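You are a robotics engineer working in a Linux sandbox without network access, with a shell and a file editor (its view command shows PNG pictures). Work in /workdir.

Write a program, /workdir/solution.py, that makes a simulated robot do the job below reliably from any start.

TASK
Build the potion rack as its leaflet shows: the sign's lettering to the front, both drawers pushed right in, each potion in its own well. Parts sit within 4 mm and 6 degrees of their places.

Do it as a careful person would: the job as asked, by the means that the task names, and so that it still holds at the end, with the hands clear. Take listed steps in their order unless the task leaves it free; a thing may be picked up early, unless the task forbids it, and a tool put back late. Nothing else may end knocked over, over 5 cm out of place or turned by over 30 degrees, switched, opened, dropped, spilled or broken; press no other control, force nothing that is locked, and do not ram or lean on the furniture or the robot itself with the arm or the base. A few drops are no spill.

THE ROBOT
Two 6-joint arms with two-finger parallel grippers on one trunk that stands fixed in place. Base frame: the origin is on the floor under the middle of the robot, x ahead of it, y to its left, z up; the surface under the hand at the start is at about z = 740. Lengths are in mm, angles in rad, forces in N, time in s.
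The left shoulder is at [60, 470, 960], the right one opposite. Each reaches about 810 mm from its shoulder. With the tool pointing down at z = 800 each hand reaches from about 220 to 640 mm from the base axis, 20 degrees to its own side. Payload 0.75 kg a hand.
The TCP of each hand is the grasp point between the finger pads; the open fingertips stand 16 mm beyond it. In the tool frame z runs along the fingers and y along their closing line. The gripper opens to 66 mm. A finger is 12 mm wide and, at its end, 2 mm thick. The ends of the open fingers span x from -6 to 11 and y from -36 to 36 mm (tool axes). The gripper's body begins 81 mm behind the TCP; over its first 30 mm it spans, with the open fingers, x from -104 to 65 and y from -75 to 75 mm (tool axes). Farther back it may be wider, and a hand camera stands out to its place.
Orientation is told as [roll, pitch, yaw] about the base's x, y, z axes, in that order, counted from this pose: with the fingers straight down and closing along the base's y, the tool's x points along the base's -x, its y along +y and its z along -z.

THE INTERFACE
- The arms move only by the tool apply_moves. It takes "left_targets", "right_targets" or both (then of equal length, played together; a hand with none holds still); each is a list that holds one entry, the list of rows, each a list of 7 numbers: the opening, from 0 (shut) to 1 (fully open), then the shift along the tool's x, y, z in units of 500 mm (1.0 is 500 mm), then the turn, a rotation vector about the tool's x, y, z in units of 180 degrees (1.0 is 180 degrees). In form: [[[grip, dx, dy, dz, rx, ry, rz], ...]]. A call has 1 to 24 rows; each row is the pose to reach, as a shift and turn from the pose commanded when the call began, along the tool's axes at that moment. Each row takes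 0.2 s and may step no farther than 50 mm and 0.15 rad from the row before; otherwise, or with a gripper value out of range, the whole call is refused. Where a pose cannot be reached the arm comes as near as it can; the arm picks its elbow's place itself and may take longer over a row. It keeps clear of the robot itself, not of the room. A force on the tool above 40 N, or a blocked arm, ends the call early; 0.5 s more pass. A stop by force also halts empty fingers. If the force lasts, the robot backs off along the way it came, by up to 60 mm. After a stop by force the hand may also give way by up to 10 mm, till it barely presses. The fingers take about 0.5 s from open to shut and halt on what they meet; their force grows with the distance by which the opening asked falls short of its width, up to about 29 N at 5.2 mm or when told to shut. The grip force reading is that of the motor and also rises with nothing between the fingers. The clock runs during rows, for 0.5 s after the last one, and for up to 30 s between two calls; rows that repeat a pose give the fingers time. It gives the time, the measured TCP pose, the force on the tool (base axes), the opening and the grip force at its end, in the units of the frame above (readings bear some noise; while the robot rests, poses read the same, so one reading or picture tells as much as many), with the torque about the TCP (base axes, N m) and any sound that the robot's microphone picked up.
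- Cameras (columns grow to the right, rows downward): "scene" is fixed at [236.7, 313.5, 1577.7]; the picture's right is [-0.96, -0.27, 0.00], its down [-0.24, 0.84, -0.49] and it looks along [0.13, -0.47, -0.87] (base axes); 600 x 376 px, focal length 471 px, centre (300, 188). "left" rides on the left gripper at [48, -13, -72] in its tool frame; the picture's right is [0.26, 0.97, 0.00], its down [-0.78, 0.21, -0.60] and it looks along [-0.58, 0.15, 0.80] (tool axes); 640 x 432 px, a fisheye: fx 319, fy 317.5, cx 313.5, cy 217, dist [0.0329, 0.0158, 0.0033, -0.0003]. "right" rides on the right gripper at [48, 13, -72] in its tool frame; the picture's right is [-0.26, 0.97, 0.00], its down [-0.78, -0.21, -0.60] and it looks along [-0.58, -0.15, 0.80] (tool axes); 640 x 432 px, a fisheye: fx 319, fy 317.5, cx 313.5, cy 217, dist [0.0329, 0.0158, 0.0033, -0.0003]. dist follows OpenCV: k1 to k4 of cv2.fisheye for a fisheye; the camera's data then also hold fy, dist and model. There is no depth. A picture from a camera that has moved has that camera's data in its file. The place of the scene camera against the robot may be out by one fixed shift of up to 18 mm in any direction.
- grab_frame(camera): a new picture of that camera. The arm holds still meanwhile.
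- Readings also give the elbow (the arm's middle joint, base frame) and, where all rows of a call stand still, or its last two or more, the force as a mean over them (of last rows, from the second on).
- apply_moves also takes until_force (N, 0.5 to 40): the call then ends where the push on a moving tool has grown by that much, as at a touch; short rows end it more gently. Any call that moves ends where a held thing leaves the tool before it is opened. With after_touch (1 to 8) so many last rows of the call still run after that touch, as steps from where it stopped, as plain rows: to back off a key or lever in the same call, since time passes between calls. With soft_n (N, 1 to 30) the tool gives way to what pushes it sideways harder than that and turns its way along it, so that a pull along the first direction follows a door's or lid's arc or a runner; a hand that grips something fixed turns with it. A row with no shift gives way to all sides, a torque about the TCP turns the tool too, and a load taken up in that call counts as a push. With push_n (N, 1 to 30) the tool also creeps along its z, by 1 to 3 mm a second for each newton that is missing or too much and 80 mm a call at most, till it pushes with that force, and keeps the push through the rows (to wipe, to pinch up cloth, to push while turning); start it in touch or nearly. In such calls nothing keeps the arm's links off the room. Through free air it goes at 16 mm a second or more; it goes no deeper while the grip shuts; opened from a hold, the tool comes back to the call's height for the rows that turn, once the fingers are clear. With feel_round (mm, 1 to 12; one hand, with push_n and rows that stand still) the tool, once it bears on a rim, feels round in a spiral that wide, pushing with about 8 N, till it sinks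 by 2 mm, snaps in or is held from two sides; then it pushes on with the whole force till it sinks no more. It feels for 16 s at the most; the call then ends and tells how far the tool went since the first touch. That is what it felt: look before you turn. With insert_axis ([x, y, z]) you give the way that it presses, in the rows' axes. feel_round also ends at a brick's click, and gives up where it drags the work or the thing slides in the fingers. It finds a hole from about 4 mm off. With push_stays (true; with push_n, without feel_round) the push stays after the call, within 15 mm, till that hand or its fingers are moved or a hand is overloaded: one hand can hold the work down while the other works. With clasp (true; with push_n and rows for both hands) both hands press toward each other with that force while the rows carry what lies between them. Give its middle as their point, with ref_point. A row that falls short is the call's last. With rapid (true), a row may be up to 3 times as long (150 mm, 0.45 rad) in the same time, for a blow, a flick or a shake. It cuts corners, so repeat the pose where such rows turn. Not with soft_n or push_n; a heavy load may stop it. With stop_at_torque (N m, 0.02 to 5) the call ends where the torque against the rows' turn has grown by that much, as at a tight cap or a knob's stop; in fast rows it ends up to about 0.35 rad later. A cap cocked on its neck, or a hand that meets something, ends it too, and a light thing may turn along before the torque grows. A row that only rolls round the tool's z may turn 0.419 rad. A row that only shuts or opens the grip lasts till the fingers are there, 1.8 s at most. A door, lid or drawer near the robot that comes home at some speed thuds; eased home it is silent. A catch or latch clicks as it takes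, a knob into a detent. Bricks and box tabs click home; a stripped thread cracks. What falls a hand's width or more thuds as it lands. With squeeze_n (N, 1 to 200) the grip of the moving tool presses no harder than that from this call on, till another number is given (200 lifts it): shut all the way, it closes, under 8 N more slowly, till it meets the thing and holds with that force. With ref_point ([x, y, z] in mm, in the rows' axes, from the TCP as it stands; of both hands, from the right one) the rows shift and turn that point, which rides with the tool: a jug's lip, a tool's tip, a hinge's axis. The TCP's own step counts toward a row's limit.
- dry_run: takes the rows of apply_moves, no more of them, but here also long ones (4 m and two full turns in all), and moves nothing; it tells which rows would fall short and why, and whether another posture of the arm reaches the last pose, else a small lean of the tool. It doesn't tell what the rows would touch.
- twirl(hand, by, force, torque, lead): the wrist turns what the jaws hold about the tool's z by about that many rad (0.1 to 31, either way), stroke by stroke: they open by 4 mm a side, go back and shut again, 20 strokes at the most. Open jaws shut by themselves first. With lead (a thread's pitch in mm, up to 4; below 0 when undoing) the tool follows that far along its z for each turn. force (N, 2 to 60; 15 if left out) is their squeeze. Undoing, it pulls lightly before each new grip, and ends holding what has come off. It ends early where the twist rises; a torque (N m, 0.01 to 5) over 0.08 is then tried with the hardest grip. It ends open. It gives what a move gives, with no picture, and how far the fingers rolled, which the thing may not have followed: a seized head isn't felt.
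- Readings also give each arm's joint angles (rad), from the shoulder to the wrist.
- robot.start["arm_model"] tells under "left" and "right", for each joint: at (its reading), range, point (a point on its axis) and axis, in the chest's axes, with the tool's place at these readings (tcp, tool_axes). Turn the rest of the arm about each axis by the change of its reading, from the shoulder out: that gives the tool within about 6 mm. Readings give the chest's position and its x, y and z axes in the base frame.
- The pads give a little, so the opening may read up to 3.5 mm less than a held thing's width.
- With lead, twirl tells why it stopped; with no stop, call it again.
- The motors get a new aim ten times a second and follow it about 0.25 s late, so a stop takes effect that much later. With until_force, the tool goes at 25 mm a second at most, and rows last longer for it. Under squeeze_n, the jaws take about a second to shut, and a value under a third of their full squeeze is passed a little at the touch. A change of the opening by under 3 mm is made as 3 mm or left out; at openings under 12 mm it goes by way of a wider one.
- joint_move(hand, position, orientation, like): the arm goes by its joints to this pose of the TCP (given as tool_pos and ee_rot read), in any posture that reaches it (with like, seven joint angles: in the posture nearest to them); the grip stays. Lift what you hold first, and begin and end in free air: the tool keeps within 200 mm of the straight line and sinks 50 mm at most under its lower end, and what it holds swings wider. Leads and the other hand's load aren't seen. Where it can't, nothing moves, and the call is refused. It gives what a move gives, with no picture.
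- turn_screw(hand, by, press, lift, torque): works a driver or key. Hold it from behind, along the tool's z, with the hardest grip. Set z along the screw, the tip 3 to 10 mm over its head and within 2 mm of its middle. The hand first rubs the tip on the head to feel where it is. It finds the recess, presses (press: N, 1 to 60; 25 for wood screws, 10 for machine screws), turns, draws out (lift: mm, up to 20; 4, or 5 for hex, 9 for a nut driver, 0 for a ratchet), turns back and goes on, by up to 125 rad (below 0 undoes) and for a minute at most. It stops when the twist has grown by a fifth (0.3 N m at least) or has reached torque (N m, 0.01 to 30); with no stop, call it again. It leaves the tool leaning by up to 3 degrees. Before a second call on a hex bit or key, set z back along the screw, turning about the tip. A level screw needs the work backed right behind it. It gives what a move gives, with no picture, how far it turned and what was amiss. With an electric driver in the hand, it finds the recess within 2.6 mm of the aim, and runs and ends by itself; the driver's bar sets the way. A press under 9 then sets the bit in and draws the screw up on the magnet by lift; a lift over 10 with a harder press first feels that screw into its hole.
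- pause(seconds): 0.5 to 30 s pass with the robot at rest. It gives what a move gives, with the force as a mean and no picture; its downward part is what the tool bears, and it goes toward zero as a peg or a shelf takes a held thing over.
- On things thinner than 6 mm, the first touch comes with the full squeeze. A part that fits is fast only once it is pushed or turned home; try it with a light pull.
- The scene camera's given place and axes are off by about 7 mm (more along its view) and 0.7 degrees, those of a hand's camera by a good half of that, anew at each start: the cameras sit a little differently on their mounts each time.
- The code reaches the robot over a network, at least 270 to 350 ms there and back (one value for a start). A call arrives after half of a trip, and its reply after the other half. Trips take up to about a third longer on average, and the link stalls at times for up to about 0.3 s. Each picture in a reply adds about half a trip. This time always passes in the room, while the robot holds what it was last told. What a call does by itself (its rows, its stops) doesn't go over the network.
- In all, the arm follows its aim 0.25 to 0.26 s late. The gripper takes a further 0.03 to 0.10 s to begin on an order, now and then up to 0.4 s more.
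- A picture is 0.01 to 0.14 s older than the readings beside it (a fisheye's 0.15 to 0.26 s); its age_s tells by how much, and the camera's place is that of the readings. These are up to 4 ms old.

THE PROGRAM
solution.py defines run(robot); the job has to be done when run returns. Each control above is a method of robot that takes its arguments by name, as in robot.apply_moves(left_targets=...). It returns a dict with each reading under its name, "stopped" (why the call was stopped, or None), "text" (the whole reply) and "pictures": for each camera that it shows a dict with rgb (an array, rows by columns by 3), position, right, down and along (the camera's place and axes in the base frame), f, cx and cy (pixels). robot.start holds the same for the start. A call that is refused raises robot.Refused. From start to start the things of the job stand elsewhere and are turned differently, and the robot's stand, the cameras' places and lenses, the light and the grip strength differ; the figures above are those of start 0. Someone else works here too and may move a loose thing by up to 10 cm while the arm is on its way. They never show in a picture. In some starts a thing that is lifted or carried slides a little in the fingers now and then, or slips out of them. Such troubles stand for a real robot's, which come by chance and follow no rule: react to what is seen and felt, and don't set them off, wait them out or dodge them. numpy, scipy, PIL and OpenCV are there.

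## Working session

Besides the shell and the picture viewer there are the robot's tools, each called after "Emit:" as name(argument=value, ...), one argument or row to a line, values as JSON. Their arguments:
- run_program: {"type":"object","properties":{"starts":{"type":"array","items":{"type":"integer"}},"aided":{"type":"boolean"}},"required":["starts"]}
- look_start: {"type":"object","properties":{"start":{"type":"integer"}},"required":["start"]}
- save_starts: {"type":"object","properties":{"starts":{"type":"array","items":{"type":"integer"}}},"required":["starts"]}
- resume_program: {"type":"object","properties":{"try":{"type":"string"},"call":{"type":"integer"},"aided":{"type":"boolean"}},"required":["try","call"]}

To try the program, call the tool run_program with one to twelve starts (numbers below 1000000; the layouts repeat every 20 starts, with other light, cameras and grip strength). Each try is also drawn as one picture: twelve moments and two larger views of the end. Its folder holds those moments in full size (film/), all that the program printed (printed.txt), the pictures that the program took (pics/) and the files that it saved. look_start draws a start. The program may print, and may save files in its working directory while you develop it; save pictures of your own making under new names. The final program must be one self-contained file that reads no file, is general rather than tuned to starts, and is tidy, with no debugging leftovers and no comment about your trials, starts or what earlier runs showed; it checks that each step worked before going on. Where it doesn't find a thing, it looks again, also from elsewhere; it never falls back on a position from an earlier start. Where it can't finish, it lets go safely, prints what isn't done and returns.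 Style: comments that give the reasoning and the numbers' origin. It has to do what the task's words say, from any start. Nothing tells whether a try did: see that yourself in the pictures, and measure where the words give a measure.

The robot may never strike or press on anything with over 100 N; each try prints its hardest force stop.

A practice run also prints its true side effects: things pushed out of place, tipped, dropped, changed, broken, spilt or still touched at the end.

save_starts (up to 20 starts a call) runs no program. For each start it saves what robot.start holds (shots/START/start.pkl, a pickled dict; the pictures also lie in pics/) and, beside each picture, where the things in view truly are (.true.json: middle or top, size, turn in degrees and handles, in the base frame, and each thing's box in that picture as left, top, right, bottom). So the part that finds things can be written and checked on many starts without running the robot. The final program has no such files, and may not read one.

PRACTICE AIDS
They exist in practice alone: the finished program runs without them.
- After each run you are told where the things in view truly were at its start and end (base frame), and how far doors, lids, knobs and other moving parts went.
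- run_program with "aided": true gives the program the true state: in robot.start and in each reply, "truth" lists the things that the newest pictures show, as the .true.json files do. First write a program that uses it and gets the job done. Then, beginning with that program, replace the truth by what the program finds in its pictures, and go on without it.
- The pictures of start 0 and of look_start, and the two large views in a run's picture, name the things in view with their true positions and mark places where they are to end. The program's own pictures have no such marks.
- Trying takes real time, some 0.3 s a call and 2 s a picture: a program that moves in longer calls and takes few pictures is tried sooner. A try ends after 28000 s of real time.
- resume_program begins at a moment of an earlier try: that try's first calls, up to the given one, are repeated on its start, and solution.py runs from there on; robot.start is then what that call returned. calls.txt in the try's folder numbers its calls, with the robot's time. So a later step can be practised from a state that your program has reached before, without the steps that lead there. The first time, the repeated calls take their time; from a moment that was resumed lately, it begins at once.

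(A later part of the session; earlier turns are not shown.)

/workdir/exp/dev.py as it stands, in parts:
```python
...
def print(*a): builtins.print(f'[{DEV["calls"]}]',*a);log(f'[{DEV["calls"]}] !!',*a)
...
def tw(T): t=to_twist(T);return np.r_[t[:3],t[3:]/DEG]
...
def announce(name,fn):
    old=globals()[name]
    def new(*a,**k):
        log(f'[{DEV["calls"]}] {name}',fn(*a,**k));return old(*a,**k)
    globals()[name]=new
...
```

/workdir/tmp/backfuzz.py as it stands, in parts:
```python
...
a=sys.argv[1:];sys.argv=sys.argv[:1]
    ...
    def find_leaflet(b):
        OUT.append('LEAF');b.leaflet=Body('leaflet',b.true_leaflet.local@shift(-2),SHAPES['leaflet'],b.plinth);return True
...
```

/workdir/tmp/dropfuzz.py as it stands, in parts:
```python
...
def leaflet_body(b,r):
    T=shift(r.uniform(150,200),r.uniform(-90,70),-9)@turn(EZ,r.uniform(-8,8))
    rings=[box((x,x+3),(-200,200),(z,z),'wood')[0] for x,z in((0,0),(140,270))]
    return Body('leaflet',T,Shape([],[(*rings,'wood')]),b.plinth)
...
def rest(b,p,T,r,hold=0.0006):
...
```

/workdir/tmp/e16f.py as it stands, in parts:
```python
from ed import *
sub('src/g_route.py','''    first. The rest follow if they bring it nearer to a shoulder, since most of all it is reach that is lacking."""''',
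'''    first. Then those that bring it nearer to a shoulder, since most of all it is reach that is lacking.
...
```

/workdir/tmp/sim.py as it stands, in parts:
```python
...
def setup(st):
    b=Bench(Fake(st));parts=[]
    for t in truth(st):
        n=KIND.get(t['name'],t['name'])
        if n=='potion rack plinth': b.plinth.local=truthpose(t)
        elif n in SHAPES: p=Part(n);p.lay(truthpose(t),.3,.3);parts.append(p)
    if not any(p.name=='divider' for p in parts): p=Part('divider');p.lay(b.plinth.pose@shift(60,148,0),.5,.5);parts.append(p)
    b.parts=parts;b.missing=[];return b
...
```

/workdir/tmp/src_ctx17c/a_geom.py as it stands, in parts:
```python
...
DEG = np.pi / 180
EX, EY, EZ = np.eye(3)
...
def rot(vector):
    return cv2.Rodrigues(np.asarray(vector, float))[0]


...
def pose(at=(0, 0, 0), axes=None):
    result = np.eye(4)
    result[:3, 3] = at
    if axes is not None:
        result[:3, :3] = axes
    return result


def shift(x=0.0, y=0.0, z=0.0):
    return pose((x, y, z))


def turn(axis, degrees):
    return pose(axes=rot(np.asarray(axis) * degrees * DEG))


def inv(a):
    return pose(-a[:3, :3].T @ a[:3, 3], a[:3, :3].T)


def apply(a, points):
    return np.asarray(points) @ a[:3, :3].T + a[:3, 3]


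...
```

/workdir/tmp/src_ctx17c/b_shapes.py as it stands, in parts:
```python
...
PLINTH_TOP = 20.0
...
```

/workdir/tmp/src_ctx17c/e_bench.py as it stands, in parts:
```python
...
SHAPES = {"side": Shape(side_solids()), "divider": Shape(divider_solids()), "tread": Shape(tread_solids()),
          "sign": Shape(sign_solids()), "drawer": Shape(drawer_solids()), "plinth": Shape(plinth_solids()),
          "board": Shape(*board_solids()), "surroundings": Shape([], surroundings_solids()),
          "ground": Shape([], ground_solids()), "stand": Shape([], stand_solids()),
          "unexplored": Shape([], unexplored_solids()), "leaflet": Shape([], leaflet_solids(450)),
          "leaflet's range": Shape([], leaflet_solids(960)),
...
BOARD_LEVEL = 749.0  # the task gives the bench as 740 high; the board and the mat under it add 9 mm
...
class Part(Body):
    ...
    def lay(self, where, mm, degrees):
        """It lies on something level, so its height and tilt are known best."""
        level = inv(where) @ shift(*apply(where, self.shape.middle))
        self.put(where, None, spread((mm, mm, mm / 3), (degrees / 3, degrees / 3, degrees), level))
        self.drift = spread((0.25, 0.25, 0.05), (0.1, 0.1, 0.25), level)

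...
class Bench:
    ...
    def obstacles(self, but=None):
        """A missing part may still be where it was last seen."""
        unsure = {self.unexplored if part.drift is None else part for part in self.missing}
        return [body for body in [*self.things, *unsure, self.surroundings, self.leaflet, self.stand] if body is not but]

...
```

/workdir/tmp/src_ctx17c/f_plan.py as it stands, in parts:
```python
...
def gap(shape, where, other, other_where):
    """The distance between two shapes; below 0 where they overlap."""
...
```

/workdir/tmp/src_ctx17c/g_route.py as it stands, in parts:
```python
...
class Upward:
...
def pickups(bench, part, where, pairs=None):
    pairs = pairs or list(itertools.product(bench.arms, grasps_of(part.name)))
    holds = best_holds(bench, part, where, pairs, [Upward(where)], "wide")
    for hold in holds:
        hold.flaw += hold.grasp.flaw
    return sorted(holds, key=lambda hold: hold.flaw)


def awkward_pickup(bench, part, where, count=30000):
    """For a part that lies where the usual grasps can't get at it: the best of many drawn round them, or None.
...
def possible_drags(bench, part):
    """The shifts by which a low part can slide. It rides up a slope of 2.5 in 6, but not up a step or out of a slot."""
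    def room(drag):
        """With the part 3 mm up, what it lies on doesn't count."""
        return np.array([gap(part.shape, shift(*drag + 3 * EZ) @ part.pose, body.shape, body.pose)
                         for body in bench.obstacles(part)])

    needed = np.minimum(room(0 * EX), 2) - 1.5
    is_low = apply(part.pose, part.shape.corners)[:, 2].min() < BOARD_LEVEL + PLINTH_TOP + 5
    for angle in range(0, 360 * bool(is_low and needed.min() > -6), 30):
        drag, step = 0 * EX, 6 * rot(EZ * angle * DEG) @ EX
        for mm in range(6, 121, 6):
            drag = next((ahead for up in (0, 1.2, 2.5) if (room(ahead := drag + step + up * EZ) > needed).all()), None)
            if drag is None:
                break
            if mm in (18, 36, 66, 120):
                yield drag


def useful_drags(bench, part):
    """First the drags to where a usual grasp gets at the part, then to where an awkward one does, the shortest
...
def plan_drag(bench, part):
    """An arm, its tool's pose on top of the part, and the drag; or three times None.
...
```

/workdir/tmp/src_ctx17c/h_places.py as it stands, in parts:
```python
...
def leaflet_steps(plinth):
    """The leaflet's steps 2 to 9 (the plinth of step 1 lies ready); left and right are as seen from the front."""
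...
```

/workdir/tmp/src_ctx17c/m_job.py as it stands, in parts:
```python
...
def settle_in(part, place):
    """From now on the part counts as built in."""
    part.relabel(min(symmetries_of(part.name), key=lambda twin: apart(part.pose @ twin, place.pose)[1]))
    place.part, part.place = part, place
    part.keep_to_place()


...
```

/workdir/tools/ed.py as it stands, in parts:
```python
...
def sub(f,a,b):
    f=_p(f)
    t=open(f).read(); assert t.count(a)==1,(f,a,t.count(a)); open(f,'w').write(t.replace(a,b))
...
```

View /workdir/runs/063_start1018/pics/038_left.png

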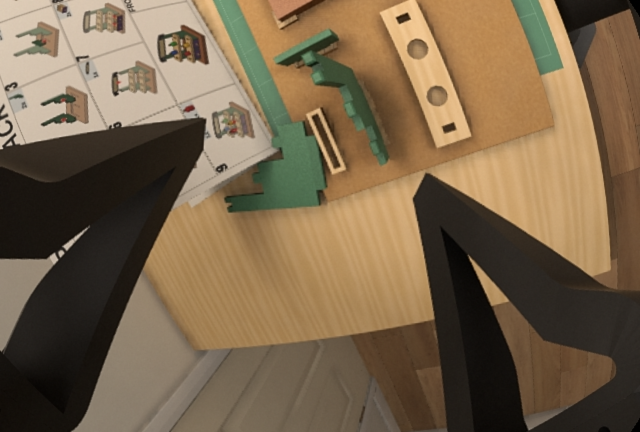

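```bash
cd /workdir && cat tmp/dropfuzz.py; echo ------; cat tmp/backfuzz.py; echo ------; cat tmp/sim.py | head -60; cat tmp/bf.sh
```

```text
"""Offline: a part falls near where it was lifted; does the planner get it into its place?"""
import sys
args=sys.argv[1:];sys.argv=sys.argv[:1]
exec(open('/workdir/tmp/sim.py').read().split("if __name__")[0])
import io,contextlib
from scipy.optimize import minimize
def leaflet_body(b,r):
    T=shift(r.uniform(150,200),r.uniform(-90,70),-9)@turn(EZ,r.uniform(-8,8))
    rings=[box((x,x+3),(-200,200),(z,z),'wood')[0] for x,z in((0,0),(140,270))]
    return Body('leaflet',T,Shape([],[(*rings,'wood')]),b.plinth)
BENCH=Shape([],[box((-230,600),(-900,900),(-60,-9),'wood')])
def rest(b,p,T,r,hold=0.0006):
    obs=[(o.shape,o.pose) for o in b.things if o is not p and o.parent is not b.arms[0].hand and o.parent is not b.arms[1].hand]+[(BENCH,b.plinth.pose),(b.leaflet.shape,b.leaflet.pose)]
    com=p.shape.wires.mean(0)
    def pen(T):
        e=0;c=apply(T,p.shape.middle)
        for s,W in obs:
            if np.linalg.norm(apply(W,s.middle)-c)>s.radius+p.shape.radius: continue
            R=inv(W)@T
            for A,B,M in (p.shape,s,R),(s,p.shape,inv(R)):
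                q=apply(M,A.wires);q=q[((q>B.low)&(q<B.high)).all(1)]
                if len(q): e+=(np.minimum(B.gaps(q).min(1),0)**2).sum()
        return e
    def lower(T):
        while pen(T)>0.3: T=shift(z=3)@T
        while pen(shift(z=-1)@T)<0.3: T=shift(z=-1)@T
        return T
    for it in range(60):  # quasi-static roll: small random turns and slides that lower the middle
        if it==0: T=lower(T);step=8.
        c=apply(T,com);best=(c[2]-0.02,None)
        for _ in range(10):
            U=shift(*r.normal(0,step/8,2))@pose(c,rot(r.normal(0,step*DEG,3)*(1,1,.3)))@shift(*-c)@T
            lo,hi=-step*2,step*2
            if pen(shift(z=hi)@U)>0.3: continue
            for _ in range(7):
                m=(lo+hi)/2
                if pen(shift(z=m)@U)>0.3: lo=m
                else: hi=m
            U=shift(z=hi)@U
            if apply(U,com)[2]<best[0]: best=(apply(U,com)[2],U)
        if best[1] is None:
            step/=2
            if step<0.4: break
        else: T=best[1];step=min(step*1.3,10)
    return T
def make(seed,kind):
    r=np.random.default_rng(seed);st=int(r.integers(20));b=setup(st);b.leaflet=leaflet_body(b,r)
    steps=leaflet_steps(b.plinth)
    places=[pl for s in steps for pl in (s if r.random()<.5 else s[::-1])]
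    if kind=='side': places[:2]=steps[0][::-1] if r.random()<.7 else steps[0]
    k=r.choice([i for i,pl in enumerate(places) if pl.name.split()[-1]==kind])
    def next_part(pl):
        ps=[p for p in b.parts if p.name==pl.name and not p.place]
        return min(ps,key=lambda p:p.pose[0,3]+r.normal(0,20))
    for pl in places[:k]:
        p=next_part(pl);p.lay(pl.pose,.3,.3);settle_in(p,pl)
    pl=places[k];p=next_part(pl);p.origin=p.pose
    c=apply(p.pose,p.shape.middle);goal=apply(pl.pose,p.shape.middle)
    d=unit((goal-c)*(1,1,0))*min(r.exponential(25),150)+np.r_[r.normal(0,35 if kind=='potion' else 12,2),0]
    R=p.pose[:3,:3]
    if kind in('side','divider','sign'):
        ax=R[:,1] if kind=='sign' else R[:,0];sg=r.choice((-1,1));R=rot(ax*sg*70*DEG)@R
        d=d+np.cross(ax*sg,EZ)*(p.shape.middle[2]*.9)
    elif r.random()<{'tread':.3,'drawer':.5,'potion':.95}[kind]:
        R=rot(R[:,0 if kind=='drawer' and r.random()<.5 else 1]*r.choice((-90,90,180) if kind!='potion' else (-90,90))*DEG)@R
    R=rot(r.normal(0,(6,6,180 if kind=='potion' else 18))*DEG)@R
    T=pose(c+d+EZ*60,R)@shift(*-p.shape.middle)
    p.lay(rest(b,p,T,r),.3,.3)
    step=next(s for s in steps if pl in s)
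    return b,p,step,r,st
def trial(seed,kind):
    b,p,step,r,st=make(seed,kind)
    def show(): return f"mid{apply(inv(b.plinth.pose)@p.pose,p.shape.middle).round().astype(int).tolist()} x{(p.pose[:3,0]*10).round().astype(int).tolist()} z{(p.pose[:3,2]*10).round().astype(int).tolist()}".replace(' ','')
    head=f'{kind} {seed} L{st} {show()}';OUT.clear();t=time.time();res='LOOP'
    if gap(p.shape,shift(z=2)@p.pose,BENCH,b.plinth.pose)<0 or apply(inv(b.plinth.pose)@p.pose,p.shape.middle)[0]<-228: return print(head,'off the bench')
    for k in range(30):
        try: advance(b,[q for q in step if not q.part])
        except Mishap as e: OUT.append(f'!!{e}');[get_clear(b,a) for a in b.arms]
        except Stuck as e: OUT.append(f'!!STUCK {e}');res='STUCK';break
        for q in b.parts:
            if q.doubtful and q.parent is None and not q.place:
                q.lay(rest(b,q,shift(z=3)@q.pose,r),.3,.3);q.doubtful=False
                if q is p: OUT.append('@'+show())
        if p.place: res='ok';break
    open(f'/workdir/tmp/fz/{kind}{seed}.txt','w').write(head+'\n'+'\n'.join(o for o in OUT if not re.match(r'\d+/',o)))
    acts=''.join({'PICK':'p','SEAT':'S','HAND':'h','PUT ':'u','DRAG':'d','AWKW':'a','LOWE':'l'}.get(o[:4],'!' if o[:2]=='!!' else '') for o in OUT)
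    print(head,res,acts,f'{time.time()-t:.0f}s',flush=True)
def plinth_in_picture(b,a): return np.zeros(2)
_drag=drag_clear
def drag_clear(b,p):
    ok=_drag(b,p);OUT.append(f'DRAG {p.name}' if ok else 'nodrag');return ok
_awk=awkward_pickup
def awkward_pickup(b,p,w,*n):
    h=_awk(b,p,w,*n)
    if not n: OUT.append(f'AWKW {p.name}' if h else 'noawk')
    return h
def lower_to_touch(arm):
    OUT.append('LOWER');arm.play([arm.error.joints_for(shift(z=-LIFT)@arm.hand.pose)]);let_go(arm)
if __name__=='__main__':
    for seed in range(int(args[1]),int(args[2])):
        for kind in args[0].split(','): trial(seed,kind)
------
"""Offline: a plate has fallen behind the rack or the rails; does the planner get it into its place?"""
import sys,os
a=sys.argv[1:];sys.argv=sys.argv[:1]
exec(open('/workdir/tmp/dropfuzz.py').read().split("if __name__=='__main__':\n    for seed")[0].replace('b.leaflet','b.true_leaflet'))
def make(seed,kind):
    r=np.random.default_rng(seed);st=int(r.integers(20));b=setup(st);b.true_leaflet=leaflet_body(b,r)
    steps=leaflet_steps(b.plinth)
    places=[pl for s in steps for pl in s]
    places[:2]=steps[0][::-1]
    k=r.choice([i for i,pl in enumerate(places) if pl.name.split()[-1]==kind])
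    def next_part(pl):
        ps=[p for p in b.parts if p.name==pl.name and not p.place]
        return min(ps,key=lambda p:p.pose[0,3]+r.normal(0,20))
    for pl in places[:k]:
        p=next_part(pl);p.lay(pl.pose,.3,.3);settle_in(p,pl)
    pl=places[k];p=next_part(pl);p.origin=p.pose
    R=p.pose[:3,:3];ax=R[:,1] if kind=='sign' else R[:,0]
    if kind in('side','divider','sign'): R=rot(ax*r.choice((-1,1))*88*DEG)@R
    elif kind=='potion': R=rot(EZ*r.uniform(0,7))@rot(EX*90*DEG)
    R=rot(r.normal(0,(2,2,12 if kind=='sign' else 35))*DEG)@R
    x,y={'sign':((105,150),(-250,0)),'side':((70,140),(60,360)),'divider':((90,150),(0,230)),'potion':((90,150),(-300,100))}[kind]
    c=apply(b.plinth.pose,(r.uniform(*x),r.uniform(*y),25))
    T=pose(c,R)@shift(*-p.shape.middle)
    p.lay(rest(b,p,T,r),.3,.3)
    return b,p,next(s for s in steps if pl in s),r,st
if 'find_leaflet' in globals():
    def find_leaflet(b):
        OUT.append('LEAF');b.leaflet=Body('leaflet',b.true_leaflet.local@shift(-2),SHAPES['leaflet'],b.plinth);return True
if __name__=='__main__':
    for seed in range(int(a[1]),int(a[2])):
        for kind in a[0].split(','): trial(seed,kind)
------
"""Whole job with perfect kinematics and no pictures: tests the planners."""
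import sys,re,glob
src=''.join(re.sub(r'^from [a-y]_\w+ import \*\n+','',open(f).read(),flags=re.M)+'\n' for f in sorted(glob.glob('/workdir/src/[a-y]_*.py')))
exec(compile(src,'sol','exec'))
import pickle,json,time
np.set_printoptions(precision=1,suppress=True,linewidth=200)
KIND={'stepped side':'side','drawer divider':'divider','bottle tread':'tread','herb drawer':'drawer','potions sign':'sign'}
def truthpose(t): return shift(t['centre'][0],t['centre'][1],t['foot_top_z'][0])@turn(EZ,t['yaw']+90)
def tw(T): t=to_twist(T);return np.r_[t[:3],t[3:]/DEG]
class Fake:
    def __init__(s,st): s.start=pickle.load(open(f'/workdir/shots/{st}/start.pkl','rb'))
def truth(st):
    th={}
    for c in ['scene','left','right']:
        for t in json.load(open(f'/workdir/shots/{st}/pics/000_{c}.true.json'))['things']: th[(t['name'],tuple(t['centre']))]=t
    return list(th.values())
def setup(st):
    b=Bench(Fake(st));parts=[]
    for t in truth(st):
        n=KIND.get(t['name'],t['name'])
        if n=='potion rack plinth': b.plinth.local=truthpose(t)
        elif n in SHAPES: p=Part(n);p.lay(truthpose(t),.3,.3);parts.append(p)
    if not any(p.name=='divider' for p in parts): p=Part('divider');p.lay(b.plinth.pose@shift(60,148,0),.5,.5);parts.append(p)
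    b.parts=parts;b.missing=[];return b
OUT=[]
sits_from_two_sides=lambda b,p,pl:True
def _play(self,postures,force=None,**k):
    self.q=np.array(postures[-1]);self.read=self.kinematics.tool(self.q);self.hand.local=self.error.true_pose(self.q)
    if not self.held: self.width=self.opening;self.set_fingers(self.width)
Arm.play=_play;Arm.resync=lambda s:None
def _grip(self,o):
    self.opening=o;self.width=o if o else max(getattr(self,'want',1)-1,0);self.set_fingers(self.width)
Arm.grip=_grip
_close=close_on
def close_on(b,p,h): h.arm.want=h.grasp.width;return _close(b,p,h)
def _look(self,arm,part=None,picture=None):
    self.astray=False
    if part: part.support=(50,1.0)
    if part:
        v=self.view(arm,self.robot.start['pictures'][arm.name]);e=Edges(v,self.bodies,self.things);w=np.minimum(e.contrast/4,1)**2
        n=w[e.owner==self.bodies.index(part)].sum();m=w[np.isin(e.owner,[self.bodies.index(x) for x in self.landmarks])].sum()
        part.seen=n>=10;OUT.append(f'{n:.0f}/{m:.0f}')
Bench.look=_look
def _run(self):
    self.land=None
    for d in (self.way.before(20),self.way.entry,self.way.end):
        self.arm.play([self.arm.error.joints_for(self.tool(d))]);self.bench.look(self.arm,self.part)
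    return True
Seating.run=_run
def desc(h,where=None):
    g=h.grasp;s=f"{h.arm.name[0].upper()} {h.flaw:.1f} p{g.pinch.round()}"
    if where is not None:
        T=where@h.twin@g.tool;s+=f" z{(T[:3,2]*10).round()} c{(T[:3,0]*10).round()} s{h.arm.kinematics.stretch(T):.0f}"
    return re.sub(' +',' ',s.replace('. ',' ').replace('.]',']').replace('-0 ','0 ').replace('[ ','['))
def announce(name,fn):
    old=globals()[name]
    def new(*a,**k):
        OUT.append(fn(*a,**k));return old(*a,**k)
    globals()[name]=new
announce('pick_up',lambda b,p,h:f'PICK {desc(h,p.pose)}')
#!/bin/bash
# bf.sh kindsA a0 a1 kindsB b0 b1
cd /workdir
OMP_NUM_THREADS=1 ./py tmp/backfuzz.py $1 $2 $3 > tmp/bf1.txt 2>&1 &
OMP_NUM_THREADS=1 ./py tmp/backfuzz.py $4 $5 $6 > tmp/bf2.txt 2>&1
wait; cat tmp/bf1.txt tmp/bf2.txt
```

```bash
cd /workdir && grep -n "def drag_clear" -A62 src/i_act.py; grep -n "leaflet" src/b_shapes.py src/e_bench.py; cat exp/back.py
```

```text
184:def drag_clear(bench, part):
185-    """Drags a part that no grasp gets at into the open, by the shut fingertips on its top. False if there's no way.
186-
187-    A part that snags takes the board along, so the other hand looks at that after every centimetre.
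188-    """
189-    arm, tool, drag = plan_drag(bench, part)
190-    if arm is None:
191-        return False
192-    far_side = arm.kinematics.hand_sign * EY
193-    watcher = go_to_see(bench, [bench.other(arm)], apply(bench.plinth.pose, 90 * far_side + 30 * EZ),
194-                        0.4 * EX - 0.7 * far_side - EZ, 380)
195-    if watcher:
196-        bench.look(watcher)
197-    else:
198-        park(bench, bench.other(arm))
199-    arm.opening, planned = PEEP, part.pose
200-    travel(bench, arm, shift(z=STAND_OFF) @ tool)
201-    sight(bench, arm, part)
202-    arm.grip(0)
203-    tool = shift(*(part.pose - planned)[:3, 3]) @ tool
204-    arm.settle(shift(z=8) @ tool, 1.5, 1.0, 3)
205-    arm.play(arm.line(tool, 3))
206-    # The shoulder's friction lightens the push on a way outward, and adds to it on a way inward.
207-    push = -(6 + 3 * unit(drag) @ unit((tool[:3, 3] - arm.kinematics.shoulder) * (1, 1, 0))) * EZ
208-    arm.play([arm.q] * 3, force=push)
209-    at_rest = watcher and plinth_in_picture(bench, watcher)
210-    postures, snagged = arm.line(shift(*drag + 20 * unit(drag)) @ tool, 3.3), False  # the hand lags by up to 2 cm
211-    while postures and not snagged and (arm.hand.pose - tool)[:3, 3] @ drag < drag @ drag:
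212-        arm.play(postures[:3], force=push)
213-        postures = postures[3:]
214-        snagged = bool(watcher) and np.abs(plinth_in_picture(bench, watcher) - at_rest).max() > 3  # about 4 mm
215-    part.drags.append((apply(part.pose, part.shape.middle), drag, 10 + snagged * np.linalg.norm(drag)))
216-    part.lay(shift(*(arm.hand.pose - tool)[:2, 3]) @ part.pose, 8, 8)
217-    part.doubtful, bench.astray = True, snagged or not watcher
218-    arm.move(shift(z=STAND_OFF) @ arm.hand.pose, 10)
219-    return True
220-
221-
222-def lower_to_touch(arm):
223-    """Lowers a held part, however it sits in the fingers, until it bears on something, and lets go."""
224-    try:
225-        arm.move(shift(z=BOARD_LEVEL - arm.hand.pose[2, 3]) @ arm.hand.pose, 4, until_force=8)
226-    except Mishap:
227-        pass  # that was the touch
228-    let_go(arm)
src/b_shapes.py:224:def leaflet_solids(width):
src/b_shapes.py:225:    """The room of the leaflet, from the middle of its foot: an A3 card that leans back by 1 in 2."""
src/e_bench.py:11:          "unexplored": Shape([], unexplored_solids()), "leaflet": Shape([], leaflet_solids(450)),
src/e_bench.py:12:          "leaflet's range": Shape([], leaflet_solids(960)),
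src/e_bench.py:74:        # The leaflet's foot is 15 to 100 mm behind the board. It is only measured if a part has fallen near it.
src/e_bench.py:75:        self.leaflet = Body("leaflet", shift(140, 0, -9), SHAPES["leaflet's range"], self.plinth)
src/e_bench.py:84:        return [body for body in [*self.things, *unsure, self.surroundings, self.leaflet, self.stand] if body is not but]
DROPS=collections.Counter({'sign':1,'side':1})
AREA={'sign':((105,122),(-230,-60),(15,70)),'divider':((85,120),(90,170),(20,50)),'side':((95,120),(120,300),(20,30))}
_travel=travel
def travel(b,arm,tool):
    part=arm.held
    if 'rng' not in DEV: DEV['rng']=np.random.default_rng(int(abs(sum(b.robot.start['left_tool_pos'])*1000)))
    r=DEV['rng']
    if part and DROPS[part.name]>0 and part.pose[2,2]>0.9 and arm.grasp.width<10:
        arm.resync()
        for _ in range(60):
            W=b.plinth.pose@shift(*[r.uniform(*a) for a in AREA[part.name]])@turn(EZ,r.normal(0,6))@turn(EY,8*(part.name=='sign'))@pose(axes=part.pose[:3,:3])
            T=W@inv(part.local)
            if posture_flaw(arm,T[None])[0]<np.inf and room_at(b,arm,arm.error.joints_for(T))>4 and (path:=plan_path(b,arm,arm.error.joints_for(T))):
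                DROPS[part.name]-=1;arm.trim[:]=0
                arm.play(path);print('DROP',part.name,'at',tw(inv(b.plinth.pose)@part.pose))
                arm.grip(min(arm.grasp.width+14,66))
                raise Mishap('dropped')
    return _travel(b,arm,tool)
announce('find_leaflet',lambda b:'')
def build(bench,steps):
    find_missing(bench,find_rack(bench))
    for step in steps[:1]+steps[4:5]:
        turns=0
        while places:=[p for p in step if not p.part]:
            turns+=1
            try:
                if turns>30: raise Stuck('too many')
                take_stock(bench);advance(bench,places)
            except Mishap as e:
                print(e)
            except Stuck as e:
                print('SKIP',places[0].title,e);withdraw(bench);bench.missing.clear();bench.vain_efforts=0;break
_plan_drag=plan_drag
def plan_drag(b,p):
    r=_plan_drag(b,p);print('drag',p.name,'at',apply(inv(b.plinth.pose)@p.pose,p.shape.middle).round(),'by',r[2]);return r
_pip=plinth_in_picture
def plinth_in_picture(b,arm):
    r=_pip(b,arm);o=b.other(arm)
    if DEV.get('pc',0)<DEV['calls']-2: DEV['p0']=r
    DEV['pc']=DEV['calls'];T={t['name']:t for t in DEV['truth']}
    log(f'   watch{DEV["calls"]} px{np.abs(r-DEV["p0"]).max():.1f} tip{apply(o.hand.pose,FINGERTIPS)} F{o.force}',T.get('potion rack board',{}).get('centre'));return r
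```

```bash
cd /workdir && cat > tmp/c1018.py <<'EOF'
import sys
sys.argv=sys.argv[:1]
exec(open('/workdir/tmp/backfuzz.py').read().split("if __name__=='__main__':\n    for seed")[0])
def case():
    b=setup(18);r=np.random.default_rng(0)
    # leaflet middle (755,-86), turned 7 deg; foot is 70 mm before the middle
    b.true_leaflet=leaflet_body(b,r);b.true_leaflet.local=inv(b.plinth.pose)@shift(755,-86,BOARD_LEVEL-9)@turn(EZ,7)@shift(-70)
    steps=leaflet_steps(b.plinth)
    sides=sorted([p for p in b.parts if p.name=='side'],key=lambda p:p.pose[0,3])
    pl=[q for q in steps[0] if 'left' in q.title][0]
    sides[0].lay(pl.pose,.3,.3);settle_in(sides[0],pl)
    p=sides[1];p.origin=p.pose
    R=rot(EZ*6*DEG)@rot(EY*92*DEG)@p.pose[:3,:3]
    T=pose((665,128,765),R)@shift(*-p.shape.middle)
    p.lay(rest(b,p,T,r),.3,.3)
    return b,p,steps
if __name__=='__main__':
    b,p,steps=case()
    print(b.plinth.pose[:3,3],[a.kinematics.shoulder for a in b.arms])
    print(p.pose.round(2),apply(p.pose,p.shape.middle),p.shape.low,p.shape.high)
    print(apply(p.pose,np.array([(-52,0,14),(52,0,14),(44,0,160),(-52,0,50)])))
    find_leaflet(b)
    print([(o.name,round(gap(p.shape,p.pose,o.shape,o.pose),1)) for o in b.obstacles(p)])
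    print('pickups',len(pickups(b,p,p.pose)),awkward_pickup(b,p,p.pose))
    print('possible',[d.round().tolist() for d in possible_drags(b,p)])
    print('useful',[d.round().tolist() for d in useful_drags(b,p)])
    print(plan_drag(b,p))
EOF
time ./py tmp/c1018.py; sed -n 150,254p src/b_shapes.py
```

```text
[ 478. -130.  749.] [array([ 59.9, 470. , 960.2]), array([  59.9, -470. ,  960.2])]
[[ -0.1   0.1   1.  583.5]
 [  1.   -0.    0.1 118.3]
 [  0.    1.   -0.1 754.5]
 [  0.    0.    0.    1. ]] [664.7 127.7 748.9] [-56.  -4.   0.] [ 56.   4. 164.]
[[603.3  68.2 752.7]
 [591.4 171.5 754.5]
 [737.  180.4 744.4]
 [639.   72.4 750.2]]
[('board', np.float64(-0.2)), ('plinth', 25.0), ('tread', 25.0), ('drawer', 25.0), ('side', 25.0), ('tread', 25.0), ('drawer', 25.0), ('divider', 25.0), ('sign', 25.0), ('red potion', 25.0), ('yellow potion', 25.0), ('blue potion', 25.0), ('green potion', 25.0), ('surroundings', np.float64(-0.1)), ('leaflet', np.float64(-11.3)), ('stand', 25.0)]
pickups 0 None
possible []
useful []
(None, None, None)
               ((-42, -28), (50, 62)), ((2, 16), (92, 104)), ((32, 40.6), (152, 164)), ((47.4, 56), (152, 164)))
    return [box(x, about(0, PLATE), z, "green") for x, z in outline]


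def divider_solids():
    return [box((-22, 22), about(0, PLATE), (0, 14), "green"), box((-35, 35), about(0, PLATE), (14, 49), "green")]


def tread_solids():
    top, bottom = (14, 14 + PATCH), (-PATCH, 0)
    return [box((-21, 21), (-83, 83), (0, 14), "wood"),
            *(box(about(0, 14 + PLAY), about(y, PLATE + PLAY), z, "hole")
              for y in (-SIDE_Y, SIDE_Y) for z in (top, bottom)),
            *(lathe([(11.8, z) for z in top], "well", (0, y), 12) for y in (-WELL_Y, WELL_Y))]


def sign_solids():
    """The top is half an ellipse. Two notches straddle the sides' posts."""
    angles = np.linspace(0, np.pi, 11)
    outline = [(88, 8), *zip(88 * np.cos(angles), 25.5 + 14.5 * np.sin(angles)), (-88, 8)]
    notch = about(SIDE_Y, PLATE + PLAY)
    return [([(-3, y, z) for y, z in outline], [(3, y, z) for y, z in outline], "sign"),
            *(box((-3, 3), y, (0, 8), "sign") for y in ((-88, -notch[1]), (-notch[0], notch[0]), (notch[1], 88))),
            box((-3 - PATCH, -3), (-55, 55), (5, 32), "label")]


def drawer_solids():
    """Three walls, the floor, the front and its knob."""
    forward = shift(z=18) @ turn(EY, 90)
    return [box((-25, 42.5), (-28.5, -25.5), (0, 31), "wood"),
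            box((-25, 42.5), (25.5, 28.5), (0, 31), "wood"),
            box((39.5, 42.5), (-25.5, 25.5), (0, 31), "wood"),
            box((-25, 39.5), (-25.5, 25.5), (0, 3.5), "floor"),
            box((-29.7, -25), (-28.5, 28.5), (0, 34), "purple"),
            moved(forward, lathe(((6, -42.5), (6, -36)), "wood", corners=14)),
            moved(forward, lathe(((3, -36), (3, -29.7)), "wood", corners=12))]


def potion_solids(name):
    """Body, neck, lip and cork."""
    return [lathe(((11, 0), (11, 28), (9.1, 32.8), (6, 36.5), (4.3, 37.6)), name),
            lathe(((4.3, 37.6), (4.3, 42.9)), name, corners=14),
            lathe(((4.3, 42.9), (5.6, 43.7)), name, corners=14),
            lathe(((3.5, 43.7), (4.3, 50)), "cork", corners=14)]


# The pairs of rails on the board: the plate that they hold upright, their middle, its yaw and their length.
RAILS = (("side", 30, 244, 90, 80), ("side", 90, 256, 90, 80), ("divider", 60, 148, 0, 52), ("sign", 93, -222, 0, 180))


def board_solids():
    """The board, with its rails and the stops at the plinth's corners."""
    rails = []
    for name, x, y, yaw, length in RAILS:
        where, half = shift(x, y) @ turn(EZ, yaw + 90 * (name == "sign")), 6 if name == "sign" else 7
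        rails += [moved(where, box(about(0, length), about(side * half, 5), (0, 12), "wood")) for side in (-1, 1)]
    stops = [box(about(x * 73, 28), about(y * 88, 28), (0, 8), "wood") for x in (-1, 1) for y in (-1, 1)]
    return [box((-175, 125), (-330, 330), (-8, 0), "board")], rails + stops


def unexplored_solids():
    """Where loose parts may stand before they have been seen; a side, the tallest, is 164 mm high."""
    return [box((-200, 140), (-360, 360), (0, 170), "wood")]


def ground_solids():
    return [box((-210, 160), (-270, 270), (-9, -8), "mat"), box((-230, 420), (-900, 550), (-50, -9), "bench")]


def surroundings_solids():
    """Room that is left alone, in the rack's frame: the bench and a towel's place."""
    return [box((-260, 420), (-700, 700), (-60, -9), "wood"), box((40, 240), (-640, -345), (-9, 70), "wood")]


def leaflet_solids(width):
    """The room of the leaflet, from the middle of its foot: an A3 card that leans back by 1 in 2."""
    return [(*(box((z / 2, 280), about(0, width), (z, z), "wood")[0] for z in (0, 280)), "wood")]


def stand_solids():
    """The robot's own stand and the arms' bases, from between the shoulders.

    The robot keeps its hands off an edge that is 115 mm ahead and 127 below; 10 mm are added to spare.
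    """
    return [box((-400, 125), (-800, 800), (-300, -117), "black"),
            *(box((-100, 100), about(y, 200), (-117, 60), "black") for y in (-470, 470))]


def finger_solids(side):
    """One finger in the tool's frame with the gripper shut: the measured wedge and the rough rest."""
    def ring(x, y, z):
        return [(a, side * b, c) for a, b, c in box(x, y, (z, z), "black")[0]]

    end, middle = ring((-0.6, 9.3), (-0.3, 1.3), 16), ring((-13.2, 16.8), (3.1, 15.9), -20)
    knuckle = ring((-27, 27), (5, 27), -50)
    return [(end, middle, "black")], [(middle, knuckle, "black"),
                                      (ring((-31, 33), (5, 29), -50), ring((-31, 33), (5, 29), -81), "black")]


def palm_solids(hand_sign):
    """Crossbar, wrist, the large camera block and the small camera, in the tool's frame."""
    return [box((-36, 26), (-75, 75), (-112, -81), "black"),
            box((-36, 32), (-30, 30), (-225, -112), "black"),
            box((-106, -36), (-34, 34), (-138, -86), "black"),
            box((26, 66), about(13 * hand_sign, 26), (-98, -70), "black")]
real	0m3.176s
user	0m3.003s
sys	0m0.124s
```

```bash
cd /workdir && cp -r src tmp/src_ctx18_before && cat > tmp/e18a.py <<'EOF'
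from ed import sub
sub('src/g_route.py','''    needed = np.minimum(room(0 * EX), 2) - 1.5
    is_low = apply(part.pose, part.shape.corners)[:, 2].min() < BOARD_LEVEL + PLINTH_TOP + 5
    for angle in range(0, 360 * bool(is_low and needed.min() > -6), 30):''','''    needed = np.minimum(room(0 * EX), 2) - 1.5
    is_low = apply(part.pose, part.shape.corners)[:, 2].min() < BOARD_LEVEL + PLINTH_TOP + 5
    # The leaflet's room is larger than the card, so a part may lie well inside it and yet be free.
    is_free = all(need > -6 or body is bench.leaflet for need, body in zip(needed, bench.obstacles(part)))
    for angle in range(0, 360 * bool(is_low and is_free), 30):''')
EOF
./py tmp/e18a.py; time ./py tmp/c1018.py | tail -12; grep -n "def gaps" -A16 src/b_shapes.py
```

```text
[[603.3  68.2 752.7]
 [591.4 171.5 754.5]
 [737.  180.4 744.4]
 [639.   72.4 750.2]]
[('board', np.float64(-0.2)), ('plinth', 25.0), ('tread', 25.0), ('drawer', 25.0), ('side', 25.0), ('tread', 25.0), ('drawer', 25.0), ('divider', 25.0), ('sign', 25.0), ('red potion', 25.0), ('yellow potion', 25.0), ('blue potion', 25.0), ('green potion', 25.0), ('surroundings', np.float64(-0.1)), ('leaflet', np.float64(-11.3)), ('stand', 25.0)]
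pickups 0 None
possible [[16.0, 9.0, 0.0], [31.0, 18.0, 2.0], [9.0, 16.0, 0.0], [18.0, 31.0, 0.0], [33.0, 57.0, 0.0], [60.0, 104.0, 0.0], [0.0, 18.0, 0.0], [0.0, 36.0, 0.0], [0.0, 66.0, 0.0], [0.0, 120.0, 0.0]]
useful [[0.0, 120.0, 0.0], [0.0, 120.0, 0.0], [0.0, 120.0, 0.0], [0.0, 66.0, 0.0], [0.0, 36.0, 0.0], [0.0, 18.0, 0.0]]
(<__main__.Arm object at 0x7f6a7e950980>, array([[ -0. ,  -0.9,   0.3, 643.3],
       [ -1. ,  -0. ,  -0.3, 181.7],
       [  0.3,  -0.3,  -0.9, 767.6],
       [  0. ,   0. ,   0. ,   1. ]]), array([  0., 120.,   0.]))
110:    def gaps(self, points):
111-        """Each point's distance from each solid (never overrated); below 0 inside it."""
112-        return np.maximum.reduceat(points @ self.planes[:, :3].T + self.planes[:, 3], self.first, axis=1)
113-
114-    def cast(self, origin, rays):
115-        """The depth at which each ray enters the shape, the solid and the face's normal there."""
116-        slope = rays.astype(np.float32) @ self.planes[:, :3].T.astype(np.float32)
117-        slope[slope == 0] = 1e-9
118-        depth = -(self.planes[:, :3] @ origin + self.planes[:, 3]).astype(np.float32) / slope
119-        entries = np.where(slope < 0, depth, -np.inf)
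120-        enter = np.maximum.reduceat(entries, self.first, axis=1)
121-        leave = np.minimum.reduceat(np.where(slope > 0, depth, np.inf), self.first, axis=1)
122-        enter[(enter > leave) | (enter < 0)] = np.inf
123-        solid = enter.argmin(1)
124-        nearest = enter[np.arange(len(rays)), solid]
125-        return nearest, solid, self.planes[(entries == nearest[:, None]).argmax(1), :3]
126-
real	0m9.882s
user	0m9.742s
sys	0m0.116s
```

```bash
cd /workdir && (OMP_NUM_THREADS=1 timeout 500 ./py tmp/backfuzz.py side 100 140 > tmp/bf1.txt 2>&1 &) ; cat > exp/dragpr.py <<'EOF'
announce('find_leaflet',lambda b:'')
_plan_drag=plan_drag
def plan_drag(b,p):
    r=_plan_drag(b,p);print('drag',p.name,'at',apply(inv(b.plinth.pose)@p.pose,p.shape.middle).round(),'by',r[2],'leaflet',tw(b.leaflet.local),b.leaflet.shape is SHAPES['leaflet']);return r
def build(bench,steps,_build=build):
    _build(bench,steps[:1])
EOF
./py tools/build.py dev exp/dragpr.py; cat tools/build.py; grep -n "def run" -A32 exp/dev.py
```

```text
import sys,glob,re,os
os.chdir('/workdir')
files=sorted(glob.glob('src/[a-y]_*.py'))
out=''
for f in files:
    t=open(f).read()
    t=re.sub(r'^from [a-y]_\w+ import \*\n+','',t,flags=re.M)
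    out+=('\n\n' if out else '')+t
for name in sys.argv[1:]:
    out+='\n\n'+re.sub(r'^from [a-y]_\w+ import \*\n+','',open(f'exp/{name}.py').read(),flags=re.M)
open('solution.py','w').write(out)
compile(out,'solution.py','exec');print(len(out.splitlines()),'lines')
137:def run(robot):
138-    global Bench,leaflet_steps,find_rack,find_missing
139-    t0=time.time();robot=Spy(robot)
140-    try:
141-        if RESUME:
142-            b,steps=restore(robot,RESUME);fm=find_missing
143-            find_rack=lambda b:'skip';find_missing=lambda b,v=():None if v=='skip' else fm(b,v)
144-            HOOK(b,steps) if 'HOOK' in globals() else None
145-            try: build(b,steps)
146-            except (Stuck,Mishap) as e: print('giving up',e)
147-            withdraw(b)
148-        else: _run(robot)
149-    except Exception as e: print('CAP' if str(e)=='CAP' else traceback.format_exc()[-900:])
150-    print('real %.0f s'%(time.time()-t0))
151-_blook=Bench.look
152-def blook(self,arm,part=None,picture=None):
153-    if part is not None and part.parent is arm.hand:
154-        picture=picture or self.picture(arm)
155-        with open(f'snap{DEV["calls"]}.pkl','wb') as f: Pk(f).dump((self,DEV['truth'],DEV['P']))
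156-    return _blook(self,arm,part,picture)
157-Bench.look=blook
Traceback (most recent call last):
  File "/workdir/tools/build.py", line 10, in <module>
    out+='\n\n'+re.sub(r'^from [a-y]_\w+ import \*\n+','',open(f'exp/{name}.py').read(),flags=re.M)
                                                          ~~~~^^^^^^^^^^^^^^^^^^
FileNotFoundError: [Errno 2] No such file or directory: 'exp/exp/dragpr.py.py'
```

```bash
cd /workdir && ./py tools/build.py dev dragpr
```

```text
3105 lines
```

Emit:
run_program(
  starts=[1018],
  aided=true,
)

```text
start 1018: the program ran to its end; ended at 282 s after 129 calls; force stops 0; side effects: none; picture: runs/064_start1018/film.png
truly, at the start (base frame, mm): stepped side middle [568.0, 126.0, 831.0], turned 0.0 degrees; bottle tread middle [428.0, 95.0, 756.0], turned -90.0 degrees; herb drawer middle [472.0, -301.0, 766.0], turned -80.0 degrees; stepped side middle [508.0, 114.0, 831.0], turned -180.0 degrees; bottle tread middle [343.0, -93.0, 756.0], turned 88.0 degrees; herb drawer middle [472.0, -398.0, 766.0], turned -105.0 degrees; drawer divider middle [538.0, 18.0, 773.0], turned -90.0 degrees; potions sign middle [571.0, -352.0, 769.0], turned -90.0 degrees; red potion middle [378.0, -377.0, 774.0], turned -90.0 degrees; yellow potion middle [378.0, -265.0, 774.0], turned -90.0 degrees; blue potion middle [377.0, -440.0, 774.0], turned 86.0 degrees; green potion middle [363.0, -317.0, 774.0], turned -157.0 degrees; potion rack plinth middle [478.0, -130.0, 764.0], turned -90.0 degrees; potion rack board middle [453.0, -130.0, 750.0], turned -90.0 degrees; potion rack leaflet middle [755.0, -86.0, 873.0], turned -83.0 degrees
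truly, at the end (base frame, mm): stepped side middle [483.0, -64.0, 837.0], turned -90.0 degrees; bottle tread middle [428.0, 95.0, 756.0], turned -90.0 degrees; herb drawer middle [472.0, -301.0, 766.0], turned -80.0 degrees; stepped side middle [484.0, -196.0, 837.0], turned -90.0 degrees; bottle tread middle [343.0, -93.0, 756.0], turned 88.0 degrees; herb drawer middle [472.0, -398.0, 766.0], turned -105.0 degrees; drawer divider middle [538.0, 18.0, 773.0], turned -90.0 degrees; potions sign middle [571.0, -352.0, 769.0], turned -90.0 degrees; red potion middle [378.0, -377.0, 774.0], turned -90.0 degrees; yellow potion middle [378.0, -265.0, 774.0], turned -90.0 degrees; blue potion middle [377.0, -440.0, 774.0], turned 86.0 degrees; green potion middle [363.0, -317.0, 774.0], turned -157.0 degrees; tea towel middle [598.0, -603.0, 760.0], its own corners [[591.0, -736.0, 741.0], [657.0, -621.0, 742.0], [541.0, -498.0, 741.0], [570.0, -688.0, 759.0]], 23% lying open
[128] the rack is built
[129] real 228 s
```

```bash
cd /workdir; wc -l solution.py; diff -r src tmp/src_ctx18_before | head -20; cat tmp/bf1.txt | cut -c1-120; pgrep -af backfuzz
```

```text
3105 solution.py
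diff -r src/g_route.py tmp/src_ctx18_before/g_route.py
119,121c119
<     # The leaflet's room is larger than the card, so a part may lie well inside it and yet be free.
<     is_free = all(need > -6 or body is bench.leaflet for need, body in zip(needed, bench.obstacles(part)))
<     for angle in range(0, 360 * bool(is_low and is_free), 30):
---
>     for angle in range(0, 360 * bool(is_low and needed.min() > -6), 30):
side 100 L15 mid[90,249,16]x[-10,2,0]z[2,10,0] ok phS 4s
side 101 L6 mid[123,206,20]x[4,7,5]z[-7,6,-3] ok phhS 5s
side 102 L8 mid[75,164,53]x[10,-2,0]z[2,10,0] ok phSaphS 15s
side 103 L11 mid[115,281,52]x[3,-1,-9]z[1,10,-1] ok aphS 9s
side 104 L14 mid[110,289,15]x[-7,7,0]z[-7,-6,2] ok phS 3s
side 105 L5 mid[129,125,37]x[-6,7,3]z[-6,-7,4] ok phhS 11s
side 106 L10 mid[76,351,2]x[1,10,-1]z[-10,1,0] ok phS 3s
side 107 L2 mid[82,74,27]x[-7,6,5]z[-7,-7,-1] ok phS 2s
side 108 L0 mid[112,183,10]x[2,10,1]z[-10,2,2] ok phS 2s
side 109 L11 mid[88,297,16]x[-1,9,-3]z[-10,-1,0] ok phS 3s
side 110 L11 mid[92,75,22]x[2,10,-1]z[10,-2,-2] ok phS 4s
side 111 L9 mid[66,282,82]x[3,-10,0]z[0,0,10] ok pS 3s
side 112 L3 mid[68,303,23]x[-8,3,5]z[-1,8,-6] ok phS 6s
side 113 L5 mid[113,252,13]x[6,-8,-1]z[-8,-6,2] ok pSaphS 35s
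side 114 L3 mid[71,228,16]x[3,10,0]z[-10,3,0] ok phhS 5s
side 115 L12 mid[84,201,37]x[-3,9,-3]z[10,3,-1] ok phS 3s
side 116 L4 mid[94,111,35]x[0,-9,-3]z[10,1,-3] ok aphS 12s
side 117 L2 mid[88,51,24]x[4,9,0]z[-9,4,0] ok daphS 17s
side 118 L7 mid[128,270,4]x[9,5,-1]z[-5,9,0] ok phhS 7s
side 119 L8 mid[129,127,18]x[1,10,0]z[-10,1,3] ok aphS 6s
side 120 L6 mid[107,160,35]x[3,9,-5]z[9,-4,-2] ok phhS 5s
side 121 L5 mid[115,341,2]x[4,9,-1]z[9,-4,0] ok aphhS 10s
side 122 L17 mid[113,249,13]x[0,10,0]z[-10,0,2] ok phS 3s
side 123 L0 mid[88,309,4]x[-1,10,0]z[-10,-1,0] ok phS 2s
side 124 L17 mid[81,356,-5]x[7,7,0]z[7,-7,0] ok phS 4s
side 125 L9 mid[123,130,32]x[7,2,-7]z[2,-10,0] LOOP p!p!p!p!p!p!p!p!p!p!p!p!p!p!p!p!p!p!p!p!p!p!p!p!p!p!p!p!p!p! 166s
side 126 L6 mid[121,84,20]x[3,-8,6]z[-8,-5,-2] ok phS 5s
side 127 L10 mid[134,113,55]x[4,9,1]z[9,-4,0] ok pSaphS 15s
side 128 L14 mid[93,307,13]x[-7,7,-1]z[-7,-7,2] ok phS 3s
side 129 L11 mid[92,333,11]x[-1,9,3]z[9,2,-3] ok phS 7s
side 130 L14 mid[112,283,64]x[1,-10,0]z[-5,0,9] ok pS 3s
side 131 L9 mid[121,280,11]x[-3,9,1]z[9,3,-2] ok phhS 5s
side 132 L17 mid[144,336,0]x[6,-8,0]z[-8,-6,1] ok aphS 14s
side 133 L10 mid[113,120,33]x[2,9,4]z[9,-1,-4] ok phS 3s
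side 134 L15 mid[89,74,24]x[9,5,2]z[5,-8,-3] ok aphS 8s
side 135 L9 mid[82,89,42]x[-3,9,2]z[10,3,0] ok phhS 6s
side 136 L19 mid[105,106,58]x[2,-9,-3]z[9,1,3] ok aphS 10s
side 137 L9 mid[125,296,10]x[-8,6,0]z[-6,-8,2] ok phhS 7s
side 138 L12 mid[88,119,46]x[-8,6,2]z[6,7,2] ok phS 3s
side 139 L8 mid[76,96,35]x[0,-10,-2]z[10,0,-2] ok phhS 6s
```

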